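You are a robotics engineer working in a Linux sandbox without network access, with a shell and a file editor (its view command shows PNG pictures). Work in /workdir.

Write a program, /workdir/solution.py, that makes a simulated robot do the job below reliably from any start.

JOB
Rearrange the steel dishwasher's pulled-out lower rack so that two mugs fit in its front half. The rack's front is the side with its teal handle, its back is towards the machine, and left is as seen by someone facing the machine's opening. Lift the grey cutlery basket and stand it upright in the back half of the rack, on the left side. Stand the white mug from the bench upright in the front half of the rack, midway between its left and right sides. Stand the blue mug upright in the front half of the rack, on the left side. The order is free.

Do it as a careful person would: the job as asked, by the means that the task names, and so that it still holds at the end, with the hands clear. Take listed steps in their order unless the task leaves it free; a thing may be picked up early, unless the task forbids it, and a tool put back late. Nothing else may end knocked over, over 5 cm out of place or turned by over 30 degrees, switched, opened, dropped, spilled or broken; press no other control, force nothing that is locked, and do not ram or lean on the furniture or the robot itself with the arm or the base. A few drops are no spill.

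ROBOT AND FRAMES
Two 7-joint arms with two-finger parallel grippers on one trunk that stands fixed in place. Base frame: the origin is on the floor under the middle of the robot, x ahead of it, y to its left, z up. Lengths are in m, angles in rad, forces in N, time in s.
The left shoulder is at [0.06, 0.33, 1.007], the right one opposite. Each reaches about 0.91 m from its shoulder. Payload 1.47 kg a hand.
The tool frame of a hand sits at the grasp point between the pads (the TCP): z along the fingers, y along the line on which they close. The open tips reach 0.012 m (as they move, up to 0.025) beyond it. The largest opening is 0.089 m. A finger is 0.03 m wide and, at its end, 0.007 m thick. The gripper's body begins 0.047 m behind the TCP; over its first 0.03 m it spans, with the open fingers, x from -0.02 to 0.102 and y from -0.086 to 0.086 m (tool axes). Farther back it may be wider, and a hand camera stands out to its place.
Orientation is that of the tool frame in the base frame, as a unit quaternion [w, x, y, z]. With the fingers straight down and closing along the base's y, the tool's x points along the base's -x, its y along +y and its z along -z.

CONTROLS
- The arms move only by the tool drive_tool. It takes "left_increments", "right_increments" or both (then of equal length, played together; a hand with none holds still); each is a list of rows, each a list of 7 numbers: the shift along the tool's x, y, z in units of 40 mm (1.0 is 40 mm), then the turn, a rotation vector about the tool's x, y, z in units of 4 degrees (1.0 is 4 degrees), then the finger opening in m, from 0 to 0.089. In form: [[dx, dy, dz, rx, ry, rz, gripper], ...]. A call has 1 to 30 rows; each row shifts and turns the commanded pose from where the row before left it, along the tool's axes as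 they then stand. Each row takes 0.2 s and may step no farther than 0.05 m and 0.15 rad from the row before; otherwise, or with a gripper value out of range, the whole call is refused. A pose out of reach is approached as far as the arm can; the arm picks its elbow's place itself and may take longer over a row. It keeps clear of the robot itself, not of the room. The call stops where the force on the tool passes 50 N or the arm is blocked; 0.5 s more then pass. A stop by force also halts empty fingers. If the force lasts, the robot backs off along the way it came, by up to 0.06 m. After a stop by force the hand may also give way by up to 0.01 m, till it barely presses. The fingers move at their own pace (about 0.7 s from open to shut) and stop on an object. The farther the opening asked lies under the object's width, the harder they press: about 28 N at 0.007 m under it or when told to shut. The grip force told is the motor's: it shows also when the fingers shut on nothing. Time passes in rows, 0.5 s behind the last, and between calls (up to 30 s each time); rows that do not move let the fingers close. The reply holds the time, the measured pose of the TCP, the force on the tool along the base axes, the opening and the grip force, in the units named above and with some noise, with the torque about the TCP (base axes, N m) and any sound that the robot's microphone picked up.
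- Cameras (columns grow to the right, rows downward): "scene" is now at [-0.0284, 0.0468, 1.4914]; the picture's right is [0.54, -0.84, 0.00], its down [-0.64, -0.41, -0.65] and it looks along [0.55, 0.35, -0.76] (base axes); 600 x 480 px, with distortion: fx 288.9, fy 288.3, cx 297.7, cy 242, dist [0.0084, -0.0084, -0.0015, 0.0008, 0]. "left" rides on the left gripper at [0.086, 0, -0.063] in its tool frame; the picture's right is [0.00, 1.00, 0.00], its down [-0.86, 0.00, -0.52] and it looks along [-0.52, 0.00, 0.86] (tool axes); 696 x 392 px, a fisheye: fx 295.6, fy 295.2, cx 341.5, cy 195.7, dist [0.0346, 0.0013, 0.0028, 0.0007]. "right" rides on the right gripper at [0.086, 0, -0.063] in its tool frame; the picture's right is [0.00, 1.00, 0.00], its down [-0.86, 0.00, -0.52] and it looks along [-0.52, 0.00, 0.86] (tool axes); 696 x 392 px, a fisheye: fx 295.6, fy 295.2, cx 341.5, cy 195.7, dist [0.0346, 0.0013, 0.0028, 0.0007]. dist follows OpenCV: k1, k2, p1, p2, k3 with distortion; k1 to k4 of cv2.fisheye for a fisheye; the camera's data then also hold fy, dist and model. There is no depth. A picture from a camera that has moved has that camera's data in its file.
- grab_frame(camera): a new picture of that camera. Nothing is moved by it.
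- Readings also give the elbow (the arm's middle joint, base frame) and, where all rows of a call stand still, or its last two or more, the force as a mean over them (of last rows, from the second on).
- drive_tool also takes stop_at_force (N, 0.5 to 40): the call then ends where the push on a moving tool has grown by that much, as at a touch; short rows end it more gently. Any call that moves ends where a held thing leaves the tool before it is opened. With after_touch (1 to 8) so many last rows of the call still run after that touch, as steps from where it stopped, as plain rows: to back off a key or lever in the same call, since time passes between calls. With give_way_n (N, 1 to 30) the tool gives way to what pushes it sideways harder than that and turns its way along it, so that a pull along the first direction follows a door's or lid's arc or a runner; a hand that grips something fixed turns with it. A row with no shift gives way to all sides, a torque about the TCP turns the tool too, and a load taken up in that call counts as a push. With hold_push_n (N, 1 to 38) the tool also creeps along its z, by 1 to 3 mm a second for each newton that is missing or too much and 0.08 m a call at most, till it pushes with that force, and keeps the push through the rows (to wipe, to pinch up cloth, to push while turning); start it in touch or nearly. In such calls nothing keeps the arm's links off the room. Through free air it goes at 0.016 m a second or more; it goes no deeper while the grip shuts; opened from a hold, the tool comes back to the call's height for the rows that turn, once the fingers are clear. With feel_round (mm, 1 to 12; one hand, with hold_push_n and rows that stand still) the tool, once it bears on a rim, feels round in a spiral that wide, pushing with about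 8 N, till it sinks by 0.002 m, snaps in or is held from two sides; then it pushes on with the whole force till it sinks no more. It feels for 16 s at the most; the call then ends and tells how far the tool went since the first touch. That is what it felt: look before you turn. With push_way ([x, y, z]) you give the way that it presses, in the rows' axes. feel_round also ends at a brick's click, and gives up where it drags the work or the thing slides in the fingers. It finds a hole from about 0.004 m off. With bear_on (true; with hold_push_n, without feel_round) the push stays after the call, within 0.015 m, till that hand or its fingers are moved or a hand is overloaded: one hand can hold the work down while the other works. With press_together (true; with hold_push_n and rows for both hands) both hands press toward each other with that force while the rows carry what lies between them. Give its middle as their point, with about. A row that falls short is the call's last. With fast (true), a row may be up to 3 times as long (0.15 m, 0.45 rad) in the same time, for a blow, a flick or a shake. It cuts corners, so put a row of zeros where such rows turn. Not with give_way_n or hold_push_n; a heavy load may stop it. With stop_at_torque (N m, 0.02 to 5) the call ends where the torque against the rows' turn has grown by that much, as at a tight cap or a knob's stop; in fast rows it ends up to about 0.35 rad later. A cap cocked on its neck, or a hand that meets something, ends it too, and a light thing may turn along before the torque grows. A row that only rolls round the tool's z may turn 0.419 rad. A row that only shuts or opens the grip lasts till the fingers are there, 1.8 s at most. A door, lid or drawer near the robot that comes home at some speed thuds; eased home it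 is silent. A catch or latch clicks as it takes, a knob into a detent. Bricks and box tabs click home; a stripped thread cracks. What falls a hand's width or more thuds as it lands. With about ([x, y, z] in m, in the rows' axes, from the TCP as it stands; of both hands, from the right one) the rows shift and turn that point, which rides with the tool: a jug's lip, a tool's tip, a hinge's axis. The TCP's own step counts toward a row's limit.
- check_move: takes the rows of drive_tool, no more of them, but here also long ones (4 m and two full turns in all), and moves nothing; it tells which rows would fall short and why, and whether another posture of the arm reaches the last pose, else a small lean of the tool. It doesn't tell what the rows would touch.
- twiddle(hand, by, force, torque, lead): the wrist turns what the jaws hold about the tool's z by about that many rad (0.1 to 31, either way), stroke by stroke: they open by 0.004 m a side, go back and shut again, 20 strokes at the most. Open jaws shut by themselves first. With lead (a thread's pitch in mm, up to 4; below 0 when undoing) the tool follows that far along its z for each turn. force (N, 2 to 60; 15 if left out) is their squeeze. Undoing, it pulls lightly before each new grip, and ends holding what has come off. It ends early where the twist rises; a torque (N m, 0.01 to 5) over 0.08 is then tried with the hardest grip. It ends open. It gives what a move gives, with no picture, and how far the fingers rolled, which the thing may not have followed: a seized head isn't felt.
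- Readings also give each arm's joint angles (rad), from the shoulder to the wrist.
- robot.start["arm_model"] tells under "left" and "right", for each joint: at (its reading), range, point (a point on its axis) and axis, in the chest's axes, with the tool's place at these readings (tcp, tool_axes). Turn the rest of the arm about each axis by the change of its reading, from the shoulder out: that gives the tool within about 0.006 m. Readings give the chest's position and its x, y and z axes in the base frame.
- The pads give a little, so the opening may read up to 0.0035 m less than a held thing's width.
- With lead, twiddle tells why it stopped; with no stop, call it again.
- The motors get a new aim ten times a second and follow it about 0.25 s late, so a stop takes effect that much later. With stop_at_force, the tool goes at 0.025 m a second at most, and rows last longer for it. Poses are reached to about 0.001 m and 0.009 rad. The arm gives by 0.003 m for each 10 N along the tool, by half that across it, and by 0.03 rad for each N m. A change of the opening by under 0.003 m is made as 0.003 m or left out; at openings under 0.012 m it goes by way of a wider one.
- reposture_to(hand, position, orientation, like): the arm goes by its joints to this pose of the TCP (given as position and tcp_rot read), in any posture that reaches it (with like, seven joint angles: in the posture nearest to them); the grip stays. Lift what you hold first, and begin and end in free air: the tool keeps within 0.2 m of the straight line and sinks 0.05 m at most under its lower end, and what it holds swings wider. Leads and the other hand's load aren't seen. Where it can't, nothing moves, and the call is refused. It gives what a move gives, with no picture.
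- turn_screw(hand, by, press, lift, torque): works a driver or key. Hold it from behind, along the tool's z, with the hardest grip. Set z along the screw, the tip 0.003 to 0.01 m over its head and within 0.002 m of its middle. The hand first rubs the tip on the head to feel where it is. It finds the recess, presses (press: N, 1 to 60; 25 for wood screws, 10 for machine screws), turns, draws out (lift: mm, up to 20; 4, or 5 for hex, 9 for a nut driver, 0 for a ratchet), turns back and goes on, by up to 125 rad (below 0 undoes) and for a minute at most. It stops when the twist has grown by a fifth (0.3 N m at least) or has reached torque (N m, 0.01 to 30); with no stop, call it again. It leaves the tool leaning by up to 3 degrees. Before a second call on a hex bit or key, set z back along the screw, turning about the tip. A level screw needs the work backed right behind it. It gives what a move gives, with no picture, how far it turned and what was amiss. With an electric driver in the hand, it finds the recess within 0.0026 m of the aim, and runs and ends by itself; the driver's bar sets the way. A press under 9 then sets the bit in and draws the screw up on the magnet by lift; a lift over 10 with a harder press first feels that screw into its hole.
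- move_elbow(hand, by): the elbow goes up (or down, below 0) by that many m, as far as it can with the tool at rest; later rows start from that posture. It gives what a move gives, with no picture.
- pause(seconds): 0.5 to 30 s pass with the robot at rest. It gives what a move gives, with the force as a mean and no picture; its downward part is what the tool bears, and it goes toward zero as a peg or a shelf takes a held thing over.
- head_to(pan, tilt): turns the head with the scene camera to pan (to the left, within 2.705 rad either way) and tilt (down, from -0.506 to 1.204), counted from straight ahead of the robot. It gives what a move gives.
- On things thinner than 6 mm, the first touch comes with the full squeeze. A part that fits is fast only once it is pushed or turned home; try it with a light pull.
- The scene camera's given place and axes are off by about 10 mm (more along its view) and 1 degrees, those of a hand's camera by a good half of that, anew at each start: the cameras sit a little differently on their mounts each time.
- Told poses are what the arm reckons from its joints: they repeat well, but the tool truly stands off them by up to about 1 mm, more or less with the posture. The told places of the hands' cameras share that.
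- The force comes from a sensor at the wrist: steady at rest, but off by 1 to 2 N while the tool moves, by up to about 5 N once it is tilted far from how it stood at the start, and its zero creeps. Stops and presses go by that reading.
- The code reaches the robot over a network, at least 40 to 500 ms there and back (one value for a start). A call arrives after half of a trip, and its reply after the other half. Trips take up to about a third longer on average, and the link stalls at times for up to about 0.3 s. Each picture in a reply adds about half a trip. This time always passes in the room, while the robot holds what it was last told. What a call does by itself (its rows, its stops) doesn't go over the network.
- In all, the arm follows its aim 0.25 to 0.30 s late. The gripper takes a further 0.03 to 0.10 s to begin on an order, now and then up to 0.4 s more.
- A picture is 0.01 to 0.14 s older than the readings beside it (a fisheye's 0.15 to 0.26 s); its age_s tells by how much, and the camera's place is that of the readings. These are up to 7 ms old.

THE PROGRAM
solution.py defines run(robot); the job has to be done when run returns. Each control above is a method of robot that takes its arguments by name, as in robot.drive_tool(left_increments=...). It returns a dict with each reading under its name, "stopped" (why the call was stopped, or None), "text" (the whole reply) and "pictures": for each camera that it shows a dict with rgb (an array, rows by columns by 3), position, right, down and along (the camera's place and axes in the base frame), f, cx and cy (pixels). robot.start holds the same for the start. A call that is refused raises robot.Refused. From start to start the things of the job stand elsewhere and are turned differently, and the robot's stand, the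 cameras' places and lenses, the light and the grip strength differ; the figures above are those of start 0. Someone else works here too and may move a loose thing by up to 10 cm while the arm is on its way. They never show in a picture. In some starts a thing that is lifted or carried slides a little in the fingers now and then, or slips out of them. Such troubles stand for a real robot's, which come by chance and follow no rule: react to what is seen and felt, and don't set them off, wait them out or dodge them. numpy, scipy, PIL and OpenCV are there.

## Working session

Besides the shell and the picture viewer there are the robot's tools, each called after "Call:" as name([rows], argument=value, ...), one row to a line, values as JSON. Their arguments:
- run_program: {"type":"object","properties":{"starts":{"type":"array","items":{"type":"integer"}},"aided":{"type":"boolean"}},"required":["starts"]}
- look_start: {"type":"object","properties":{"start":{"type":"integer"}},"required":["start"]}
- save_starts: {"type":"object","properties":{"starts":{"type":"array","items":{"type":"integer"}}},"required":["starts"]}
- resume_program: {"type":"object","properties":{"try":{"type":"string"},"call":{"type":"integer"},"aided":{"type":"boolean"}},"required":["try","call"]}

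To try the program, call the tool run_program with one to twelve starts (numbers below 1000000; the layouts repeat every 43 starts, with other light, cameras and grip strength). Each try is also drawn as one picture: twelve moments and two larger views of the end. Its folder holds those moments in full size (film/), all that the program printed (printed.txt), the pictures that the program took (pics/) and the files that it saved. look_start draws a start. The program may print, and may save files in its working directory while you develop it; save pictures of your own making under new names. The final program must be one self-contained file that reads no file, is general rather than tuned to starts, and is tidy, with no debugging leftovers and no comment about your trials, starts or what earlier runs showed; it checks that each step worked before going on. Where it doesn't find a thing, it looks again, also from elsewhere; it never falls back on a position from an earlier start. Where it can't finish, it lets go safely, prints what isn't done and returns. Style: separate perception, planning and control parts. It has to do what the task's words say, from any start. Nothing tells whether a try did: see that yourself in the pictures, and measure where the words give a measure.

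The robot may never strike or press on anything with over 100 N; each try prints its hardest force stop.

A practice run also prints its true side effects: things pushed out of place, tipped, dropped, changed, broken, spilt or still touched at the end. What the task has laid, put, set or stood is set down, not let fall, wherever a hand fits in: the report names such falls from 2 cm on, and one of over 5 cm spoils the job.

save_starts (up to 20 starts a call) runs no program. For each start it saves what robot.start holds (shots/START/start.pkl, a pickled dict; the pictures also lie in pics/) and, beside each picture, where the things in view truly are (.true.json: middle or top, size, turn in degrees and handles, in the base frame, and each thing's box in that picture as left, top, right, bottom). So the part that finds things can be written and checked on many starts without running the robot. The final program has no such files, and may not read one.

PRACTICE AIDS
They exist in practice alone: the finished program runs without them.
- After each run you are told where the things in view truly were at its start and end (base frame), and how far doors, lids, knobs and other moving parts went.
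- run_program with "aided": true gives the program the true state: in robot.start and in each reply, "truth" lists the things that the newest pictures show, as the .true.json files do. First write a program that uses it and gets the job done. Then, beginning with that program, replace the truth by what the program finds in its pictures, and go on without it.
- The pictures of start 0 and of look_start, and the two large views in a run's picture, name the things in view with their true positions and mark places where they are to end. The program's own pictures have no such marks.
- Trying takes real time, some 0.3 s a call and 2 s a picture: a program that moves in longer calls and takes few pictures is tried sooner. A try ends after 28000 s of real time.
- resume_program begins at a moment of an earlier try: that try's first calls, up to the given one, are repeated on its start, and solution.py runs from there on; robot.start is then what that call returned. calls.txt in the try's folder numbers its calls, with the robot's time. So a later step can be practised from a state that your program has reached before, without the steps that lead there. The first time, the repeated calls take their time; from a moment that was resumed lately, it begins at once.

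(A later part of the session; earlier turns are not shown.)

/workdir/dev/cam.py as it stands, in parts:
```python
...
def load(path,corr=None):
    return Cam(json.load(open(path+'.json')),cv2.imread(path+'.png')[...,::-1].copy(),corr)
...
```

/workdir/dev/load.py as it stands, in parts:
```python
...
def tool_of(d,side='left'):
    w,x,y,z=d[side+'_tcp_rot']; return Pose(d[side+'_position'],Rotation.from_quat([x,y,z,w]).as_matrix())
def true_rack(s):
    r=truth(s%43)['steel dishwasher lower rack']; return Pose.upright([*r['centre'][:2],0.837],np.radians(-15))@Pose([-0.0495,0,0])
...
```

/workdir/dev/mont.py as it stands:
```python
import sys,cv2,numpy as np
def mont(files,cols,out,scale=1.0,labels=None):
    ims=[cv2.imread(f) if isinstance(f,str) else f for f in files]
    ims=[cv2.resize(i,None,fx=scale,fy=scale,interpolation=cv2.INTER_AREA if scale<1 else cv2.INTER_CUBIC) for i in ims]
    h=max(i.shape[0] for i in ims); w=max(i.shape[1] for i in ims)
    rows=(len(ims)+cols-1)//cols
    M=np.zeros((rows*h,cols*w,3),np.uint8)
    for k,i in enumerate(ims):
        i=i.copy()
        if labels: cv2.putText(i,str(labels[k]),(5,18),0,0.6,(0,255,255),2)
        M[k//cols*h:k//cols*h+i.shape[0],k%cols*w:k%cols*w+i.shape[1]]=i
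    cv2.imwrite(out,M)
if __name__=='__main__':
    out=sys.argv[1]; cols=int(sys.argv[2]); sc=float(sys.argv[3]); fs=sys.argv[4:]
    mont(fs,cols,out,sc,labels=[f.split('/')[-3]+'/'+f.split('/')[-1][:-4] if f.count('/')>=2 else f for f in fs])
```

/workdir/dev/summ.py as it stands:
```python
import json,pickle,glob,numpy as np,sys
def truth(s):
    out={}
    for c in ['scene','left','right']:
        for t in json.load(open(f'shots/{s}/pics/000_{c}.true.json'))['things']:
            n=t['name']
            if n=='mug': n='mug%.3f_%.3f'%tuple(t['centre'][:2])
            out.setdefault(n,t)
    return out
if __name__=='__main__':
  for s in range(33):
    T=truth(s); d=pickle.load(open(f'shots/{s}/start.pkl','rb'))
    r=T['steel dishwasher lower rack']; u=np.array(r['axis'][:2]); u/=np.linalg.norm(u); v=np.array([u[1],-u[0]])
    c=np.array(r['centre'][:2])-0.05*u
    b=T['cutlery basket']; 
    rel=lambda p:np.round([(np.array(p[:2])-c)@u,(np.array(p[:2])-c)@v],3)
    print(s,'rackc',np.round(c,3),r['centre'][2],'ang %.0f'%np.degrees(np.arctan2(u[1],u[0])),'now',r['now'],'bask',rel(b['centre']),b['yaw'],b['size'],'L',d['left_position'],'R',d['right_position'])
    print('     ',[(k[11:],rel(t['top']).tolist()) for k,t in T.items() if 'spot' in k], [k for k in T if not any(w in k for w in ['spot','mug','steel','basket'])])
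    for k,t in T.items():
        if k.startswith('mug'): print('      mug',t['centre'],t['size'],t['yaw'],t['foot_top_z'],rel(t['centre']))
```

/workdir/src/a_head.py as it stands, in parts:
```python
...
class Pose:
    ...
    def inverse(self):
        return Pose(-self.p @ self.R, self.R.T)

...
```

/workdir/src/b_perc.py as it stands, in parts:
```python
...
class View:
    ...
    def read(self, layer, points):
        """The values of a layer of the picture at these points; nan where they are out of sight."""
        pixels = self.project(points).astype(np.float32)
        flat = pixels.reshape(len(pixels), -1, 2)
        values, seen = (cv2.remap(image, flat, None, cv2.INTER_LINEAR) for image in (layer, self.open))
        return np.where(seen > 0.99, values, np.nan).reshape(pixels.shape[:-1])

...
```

View /workdir/v/a.png

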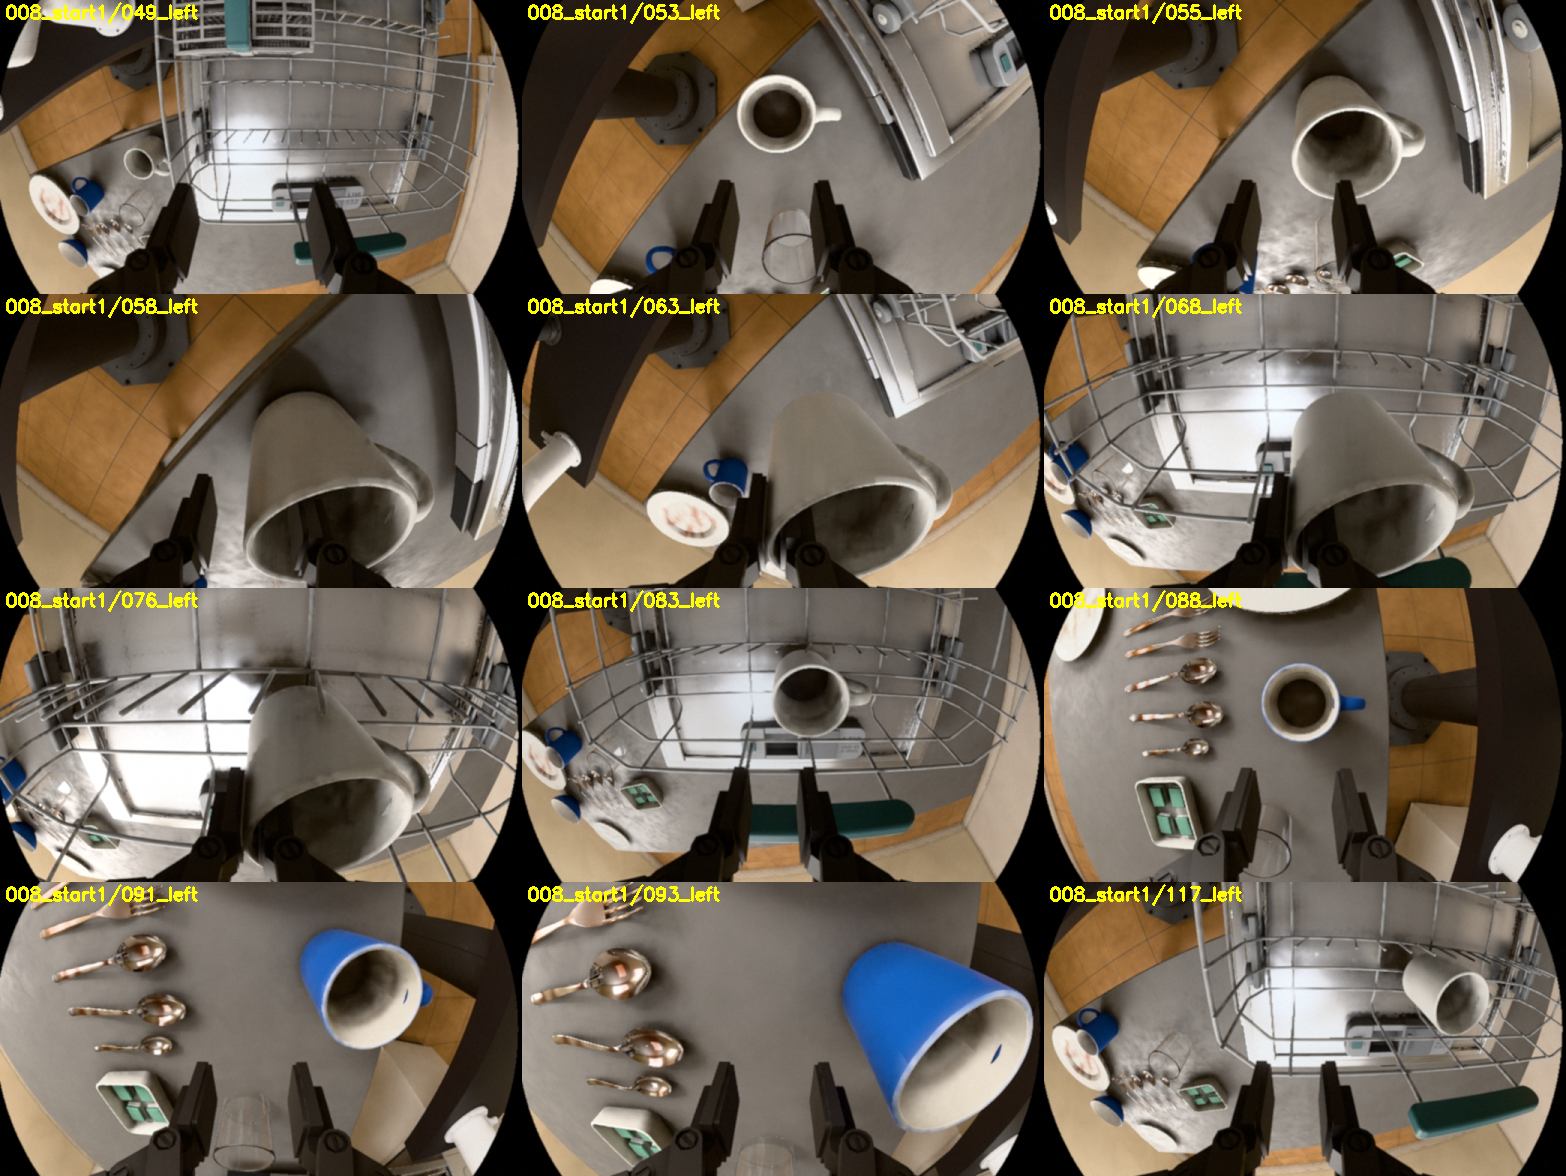

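```bash
cd /workdir; cat runs/007_start1/solution.py | sed -n '/^def run/,$p' | cut -c1-220; cut -c1-260 runs/007_start1/printed.txt | tail -32; cat > dev/t9.py <<'E'
exec(open('dev/load.py').read())
for s in range(33):
    d=pickle.load(open(f'shots/{s}/start.pkl','rb')); r=true_rack(s).inverse(); t=r@tool_of(d); T=truth(s)
    ms=[(r(v['centre'])[:2].round(3).tolist(),round(v['yaw']+15)) for k,v in T.items() if k.startswith('mug')]
    print(s,'tool',t.p.round(3),round(np.degrees(t.yaw)),'sh',r(SHOULDER)[:2].round(2),'R',r(d['right_position']).round(2),ms)
E
python3 dev/t9.py
```

```text
def run(robot):
    L=Arm(robot,'left')
    c,u,v,a=rack_truth([{'name':'steel dishwasher lower rack','centre':[0.358,0.7397]}])
    W=lambda U,V,Z:c+U*u+V*v+[0,0,Z]
    def snap(cam='left'): return robot.grab_frame(camera=cam)
    def turn(p,y0,y1):
        n=int(abs(y1-y0)//60)+1; p0=L.pos
        r=L.drive(L.rows([(p0+(np.array(p)-p0)*k/n,down(np.radians(y0+(y1-y0)*k/n))) for k in range(1,n+1)]))
        print('turn',np.round(L.pos-p,4),r['left_joint angles'],r['left_gripper_width'])
    y=165
    for m,yaw,V in (([0.44,0.307],44-50,0.0),([0.483,0.003],176-50,0.155)):
        L.grip=0.089
        turn([*m,1.08],y,yaw); snap(); R=down(np.radians(yaw))
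        L.go([*m,0.93],R); snap()
        L.go([*m,0.85],R); snap()
        L.go([*m,0.78],R,step=0.02,stop_at_force=8); snap()
        L.grip=0.0; r=L.drive([[0]*7]); print('grip',r['left_gripper_width'],r['left_grasp_force'],r['left_ft_force'],r['left_moment']); snap()
        L.go([*m,1.08],R); snap()
        y=25; turn(W(0.1,V,1.08),yaw,y); R=down(np.radians(y)); snap()
        L.go(W(0.1,V,0.99),R); snap()
        r=L.go(W(0.1,V,0.89),R,step=0.01,stop_at_force=5); print('z',L.pos,r['left_gripper_width']); snap()
        r=robot.pause(seconds=0.5); print(r['left_mean force'])
        L.grip=0.089; L.drive([[0]*6+[0.089]]); snap()
        L.go(L.pos+[0,0,0.17],R); g=snap(); print([t for t in g['truth'] if t['name']=='mug'])
turn [0.0013 0.0004 0.0015] [-0.281, -0.344, 0.278, 2.044, 0.098, 1.428, -0.136] 0.0889
left t 69.7 err [-0.0006  0.0001 -0.0009] 0.35 q [-0.258, -0.265, 0.305, 2.416, 0.094, 0.984, -0.117] elb [0.0368, 0.3079, 1.303] F [-0.2, -0.1, -0.2] []
left t 71.7 err [ 0.0004 -0.0004  0.0002] 0.4 q [-0.258, -0.113, 0.321, 2.532, 0.056, 0.716, -0.093] elb [0.0799, 0.3179, 1.3041] F [0.1, -0.3, -0.2] []
STOP stopped in row 3 (left hand): the force on the tool changed by as much as was asked; the commanded pose now lies on the row's line, as far along as the tool got
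left t 75.0 err [ 0.0005 -0.0002  0.037 ] 0.49 q [-0.26, -0.026, 0.321, 2.562, 0.026, 0.599, -0.065] elb [0.1051, 0.3248, 1.301] F [-0.1, 0.3, 1.1] []
grip 0.0 21.8 [-0.6, 1.8, 20.6] [0.05, 0.0, -0.01]
STOP stopped in row 3 (left hand): the held thing left the tool; the commanded pose is now the measured one
left t 79.3 err [-0.001  -0.0002 -0.1911] 0.26 q [-0.246, -0.199, 0.304, 2.485, 0.073, 0.85, -0.101] elb [0.0551, 0.3131, 1.3041] F [0.1, 0.1, 0.3] []
STOP stopped in row 6 (left hand): the force on the tool passed its limit at 61 N (the readings are from after the stop); the commanded pose is now the measured one
turn [ 0.0161 -0.3146 -0.1445] [-0.365, -0.286, 0.147, 2.424, 0.021, 1.012, -0.18] 0.0
STOP stopped in row 3 (left hand): the force on the tool passed its limit at 50 N (the readings are from after the stop); the commanded pose is now the measured one
left t 84.3 err [ 0.014  -0.2944 -0.0479] 21.43 q [-0.384, -0.276, 0.115, 2.396, 0.002, 1.04, -0.209] elb [0.035, 0.3129, 1.3028] F [-1.2, -3.7, 3.6] []
STOP stopped in row 1 (left hand): the force on the tool changed by as much as was asked; the commanded pose now lies on the row's line, as far along as the tool got
left t 86.2 err [ 0.0138 -0.2947  0.0522] 21.42 q [-0.382, -0.274, 0.112, 2.391, 0.007, 1.047, -0.215] elb [0.0349, 0.314, 1.3028] F [0.2, -0.1, -0.4] []
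z [0.4201 0.4321 0.9422] 0.0
[0.14, -0.04, -0.17]
STOP stopped in row 1 (left hand): the force on the tool passed its limit at 53 N (the readings are from after the stop); the commanded pose is now the measured one
left t 92.6 err [ 0.0009  0.0056 -0.0017] 1.28 q [-0.407, -0.347, 0.129, 1.969, 0.063, 1.531, 0.148] elb [0.0159, 0.3042, 1.3] F [0.1, 0.0, 0.2] []
[{'name': 'mug', 'centre': [0.441, 0.292, 0.757], 'size': [0.116, 0.078, 0.095], 'yaw': 51.0, 'tilt': 0, 'foot_top_z': [0.71, 0.805], 'handles': [[0.475, 0.333, 0.765]]}, {'name': 'mug', 'centre': [0.483, 0.003, 0.757], 'size': [0.116, 0.078, 0.095], 'yaw': 17
turn [ 0.0012 -0.0001 -0.0002] [-0.089, 0.314, 0.918, 1.449, -0.244, 1.506, 3.021] 0.0889
left t 99.7 err [-0.0002 -0.0006  0.0003] 0.28 q [-0.082, 0.347, 0.836, 1.836, -0.293, 1.082, 3.06] elb [0.1952, 0.3022, 1.2708] F [0.2, 0.0, 0.1] []
left t 101.9 err [ 0.      0.0008 -0.0001] 0.15 q [0.115, 0.415, 0.595, 1.934, -0.298, 0.88, 3.06] elb [0.2141, 0.2829, 1.258] F [0.1, -0.2, -0.1] []
left t 106.2 err [-0.0002  0.0001 -0.0004] 0.36 q [0.278, 0.52, 0.403, 1.967, -0.297, 0.714, 3.061] elb [0.2351, 0.2592, 1.2369] F [-0.1, 0.1, -0.1] []
grip 0.0077 26.3 [-0.5, 0.4, 2.0] [-0.06, 0.22, -0.02]
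left t 111.7 err [-0.0019 -0.0001 -0.0013] 0.28 q [0.328, 0.206, 0.387, 1.484, -0.084, 1.466, 2.918] elb [0.155, 0.2759, 1.2841] F [0.2, -0.2, -3.9] []
turn [-0.0005  0.0004 -0.001 ] [0.033, -0.356, -0.588, 2.009, -0.194, 1.44, -0.061] 0.0077
left t 118.9 err [ 0.0006 -0.0001  0.0008] 0.24 q [0.012, -0.335, -0.616, 2.246, -0.211, 1.18, -0.058] elb [0.0039, 0.361, 1.298] F [0.2, 0.1, -2.6] []
left t 124.4 err [ 0.001  -0.0003 -0.0003] 0.24 q [0.017, -0.188, -0.682, 2.436, -0.157, 0.857, -0.12] elb [0.046, 0.3628, 1.3021] F [2.5, -0.8, -2.0] []
z [0.3672 0.5767 0.8897] 0.0077
[2.44, -0.71, -2.29]
left t 130.8 err [ 0.     -0.0054 -0.0001] 0.29 q [0.026, -0.367, -0.59, 2.075, -0.201, 1.375, -0.059] elb [-0.003, 0.3611, 1.2959] F [0.3, -0.4, -0.5] []
[{'name': 'mug', 'centre': [0.441, 0.292, 0.757], 'size': [0.116, 0.078, 0.095], 'yaw': 51.0, 'tilt': 0, 'foot_top_z': [0.71, 0.805], 'handles': [[0.475, 0.333, 0.765]]}, {'name': 'mug', 'centre': [0.353, 0.604, 0.83], 'size': [0.116, 0.078, 0.095], 'yaw': 101
0 tool [-0.143 -0.134  0.29 ] -165 sh [-0.17 -0.53] R [ 0.21 -0.69  0.26] [([0.227, -0.378], -74), ([0.327, -0.62], 4)]
1 tool [-0.109 -0.073  0.311] -165 sh [-0.13 -0.47] R [ 0.2  -0.71  0.34] [([0.241, -0.397], 59), ([0.361, -0.68], 191)]
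2 tool [ 0.159 -0.238  0.265] -165 sh [-0.13 -0.47] R [ 0.34 -0.68  0.26] [([0.252, -0.471], -132), ([0.365, -0.703], 105)]
3 tool [-0.096 -0.121  0.269] -165 sh [-0.12 -0.52] R [ 0.35 -0.71  0.24] [([0.252, -0.45], -104), ([0.347, -0.641], 105)]
4 tool [-0.109 -0.073  0.265] -165 sh [-0.13 -0.47] R [ 0.27 -0.69  0.31] [([0.237, -0.447], -153), ([0.34, -0.598], 60)]
5 tool [-0.108 -0.073  0.242] -165 sh [-0.13 -0.47] R [ 0.19 -0.69  0.34] [([0.248, -0.408], 82), ([0.336, -0.567], 138)]
6 tool [-0.109 -0.073  0.269] -165 sh [-0.13 -0.47] R [ 0.2  -0.72  0.34] [([0.255, -0.412], 21), ([0.34, -0.558], 112)]
7 tool [-0.083 -0.17   0.267] -165 sh [-0.11 -0.57] R [ 0.28 -0.75  0.29] [([0.259, -0.516], 159), ([0.374, -0.661], 105)]
8 tool [-0.14  -0.223  0.328] -165 sh [-0.07 -0.51] R [ 0.26 -0.73  0.32] [([0.252, -0.488], -88), ([0.356, -0.615], 15)]
9 tool [-0.107 -0.074  0.296] -165 sh [-0.13 -0.47] R [ 0.25 -0.65  0.26] [([0.232, -0.382], 45), ([0.321, -0.613], 1)]
10 tool [ 0.127 -0.266  0.345] -165 sh [-0.17 -0.53] R [ 0.23 -0.73  0.25] [([0.234, -0.456], 138), ([0.333, -0.615], 22)]
11 tool [-0.108 -0.073  0.307] -165 sh [-0.13 -0.47] R [ 0.19 -0.68  0.33] [([0.229, -0.43], -46), ([0.32, -0.584], -66)]
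12 tool [-0.096 -0.122  0.297] -165 sh [-0.12 -0.52] R [ 0.28 -0.72  0.29] [([0.252, -0.502], -143), ([0.357, -0.645], 78)]
13 tool [-0.109 -0.073  0.336] -165 sh [-0.13 -0.47] R [ 0.18 -0.67  0.35] [([0.248, -0.422], 43), ([0.334, -0.584], 168)]
14 tool [-0.141 -0.224  0.338] -165 sh [-0.07 -0.51] R [ 0.31 -0.67  0.29] [([0.241, -0.454], -135), ([0.333, -0.605], 12)]
15 tool [ 0.124 -0.208  0.285] -165 sh [-0.13 -0.47] R [ 0.33 -0.66  0.24] [([0.222, -0.391], 151), ([0.307, -0.605], 124)]
16 tool [-0.109 -0.073  0.291] -165 sh [-0.13 -0.47] R [ 0.2  -0.7   0.34] [([0.218, -0.367], 180), ([0.378, -0.646], -75)]
17 tool [-0.138 -0.019  0.29 ] -165 sh [-0.17 -0.53] R [ 0.16 -0.75  0.34] [([0.202, -0.356], -96), ([0.287, -0.595], 159)]
18 tool [ 0.076 -0.259  0.329] -165 sh [-0.13 -0.47] R [ 0.27 -0.68  0.25] [([0.215, -0.365], -30), ([0.264, -0.552], -156)]
19 tool [-0.07  -0.094  0.304] -165 sh [ 0.03 -0.48] R [ 0.42 -0.69  0.3 ] [([0.229, -0.381], -127), ([0.347, -0.634], -163)]
20 tool [-0.108 -0.073  0.324] -165 sh [-0.13 -0.47] R [ 0.26 -0.66  0.28] [([0.235, -0.466], 125), ([0.344, -0.601], -3)]
21 tool [-0.096 -0.122  0.306] -165 sh [-0.12 -0.52] R [ 0.35 -0.72  0.26] [([0.236, -0.448], -125), ([0.342, -0.636], 112)]
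22 tool [-0.137 -0.019  0.29 ] -165 sh [-0.17 -0.53] R [ 0.16 -0.75  0.35] [([0.226, -0.431], 109), ([0.335, -0.547], -64)]
23 tool [-0.109 -0.073  0.32 ] -165 sh [-0.13 -0.47] R [ 0.19 -0.69  0.33] [([0.235, -0.439], 9), ([0.313, -0.6], 34)]
24 tool [-0.083 -0.17   0.24 ] -165 sh [-0.11 -0.57] R [ 0.27 -0.73  0.24] [([0.244, -0.347], 7), ([0.358, -0.641], -14)]
25 tool [-0.109 -0.073  0.304] -165 sh [-0.13 -0.47] R [ 0.33 -0.66  0.26] [([0.247, -0.46], -121), ([0.366, -0.599], 15)]
26 tool [-0.109 -0.073  0.349] -165 sh [-0.13 -0.47] R [ 0.18 -0.67  0.35] [([0.213, -0.396], 112), ([0.308, -0.597], -99)]
27 tool [-0.108 -0.074  0.328] -165 sh [-0.13 -0.47] R [ 0.2  -0.72  0.35] [([0.254, -0.486], 182), ([0.345, -0.612], 172)]
28 tool [-0.108 -0.073  0.252] -165 sh [-0.13 -0.47] R [ 0.2  -0.69  0.32] [([0.262, -0.484], -58), ([0.351, -0.65], 105)]
29 tool [-0.108 -0.073  0.318] -165 sh [-0.13 -0.47] R [ 0.19 -0.68  0.35] [([0.206, -0.355], -100), ([0.28, -0.571], -129)]
30 tool [-0.156 -0.087  0.274] -165 sh [-0.18 -0.49] R [ 0.21 -0.68  0.25] [([0.24, -0.468], -28), ([0.341, -0.647], -20)]
31 tool [-0.07  -0.093  0.348] -165 sh [ 0.03 -0.48] R [ 0.41 -0.65  0.27] [([0.253, -0.48], -59), ([0.31, -0.598], -159)]
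32 tool [-0.144 -0.135  0.287] -165 sh [-0.17 -0.53] R [ 0.17 -0.77  0.34] [([0.226, -0.388], -118), ([0.324, -0.549], 127)]
```

```bash
cd /workdir; P=runs/006_start1/pics; python3 dev/mont.py v/a.png 2 1.0 $P/007_left.png $P/024_left.png $P/027_left.png $P/031_left.png $P/038_left.png $P/047_left.png; sed -n '/^def run/,$p' runs/006_start1/solution.py | cut -c1-200
```

```text
def run(robot):
    L=Arm(robot,'left'); Rr=Arm(robot,'right')
    T=robot.start['truth']
    c,u,v,a=rack_truth(T)
    W=lambda U,V,Z:c+U*u+V*v+[0,0,Z]
    def snap(cam='left'): return robot.grab_frame(camera=cam)
    L.last=Rr.go([0.25,-0.35,1.15],Rr.rot)
    L.go(L.pos+0.15*u,L.rot)
    for U,V,Z,yaw,lean in [(0.1,0.14,1.15,180,0.3),(0.1,0.0,1.17,180,0.2),(0.12,0.2,1.05,180,0.3),(0.08,0.12,1.15,90,0.0),(0.05,0.12,1.15,0,0.0),(0.05,0.16,1.05,0,0.0),(0.08,0.16,1.15,0,-0.1),(0.08,0.
        L.go(W(U,V,Z),down(a+np.radians(yaw),lean)); snap()
    b=[t for t in T if t['name']=='cutlery basket'][0]['centre']
    R=down(a+np.pi,0.17); p=np.array([b[0],b[1],1.037])
    L.grip=0.06; L.go(p+[0,0,0.06],R); snap()
    L.go(p,R,step=0.02); snap()
    L.grip=0; r=L.drive([[0]*7]); print(r['left_gripper_width'],r['left_grasp_force'],r['left_ft_force'],r['left_moment']); snap()
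    L.go(p+[0,0,0.09],R,step=0.015); r=robot.pause(seconds=0.5); print(r['text']); snap()
    q=W(-0.1,0.156,1.037)
    L.go(q+[0,0,0.09],R,step=0.02); snap()
    r=L.go(q-[0,0,0.01],R,step=0.01,stop_at_force=6); print(r['text']); snap()
    L.grip=0.06; L.drive([[0]*6+[0.06]]); snap()
    L.go(L.pos+[0,0,0.06]+0.03*u,R)
    L.go(W(0.1,0.14,1.15),R); g=snap(); print(g['truth'])
```

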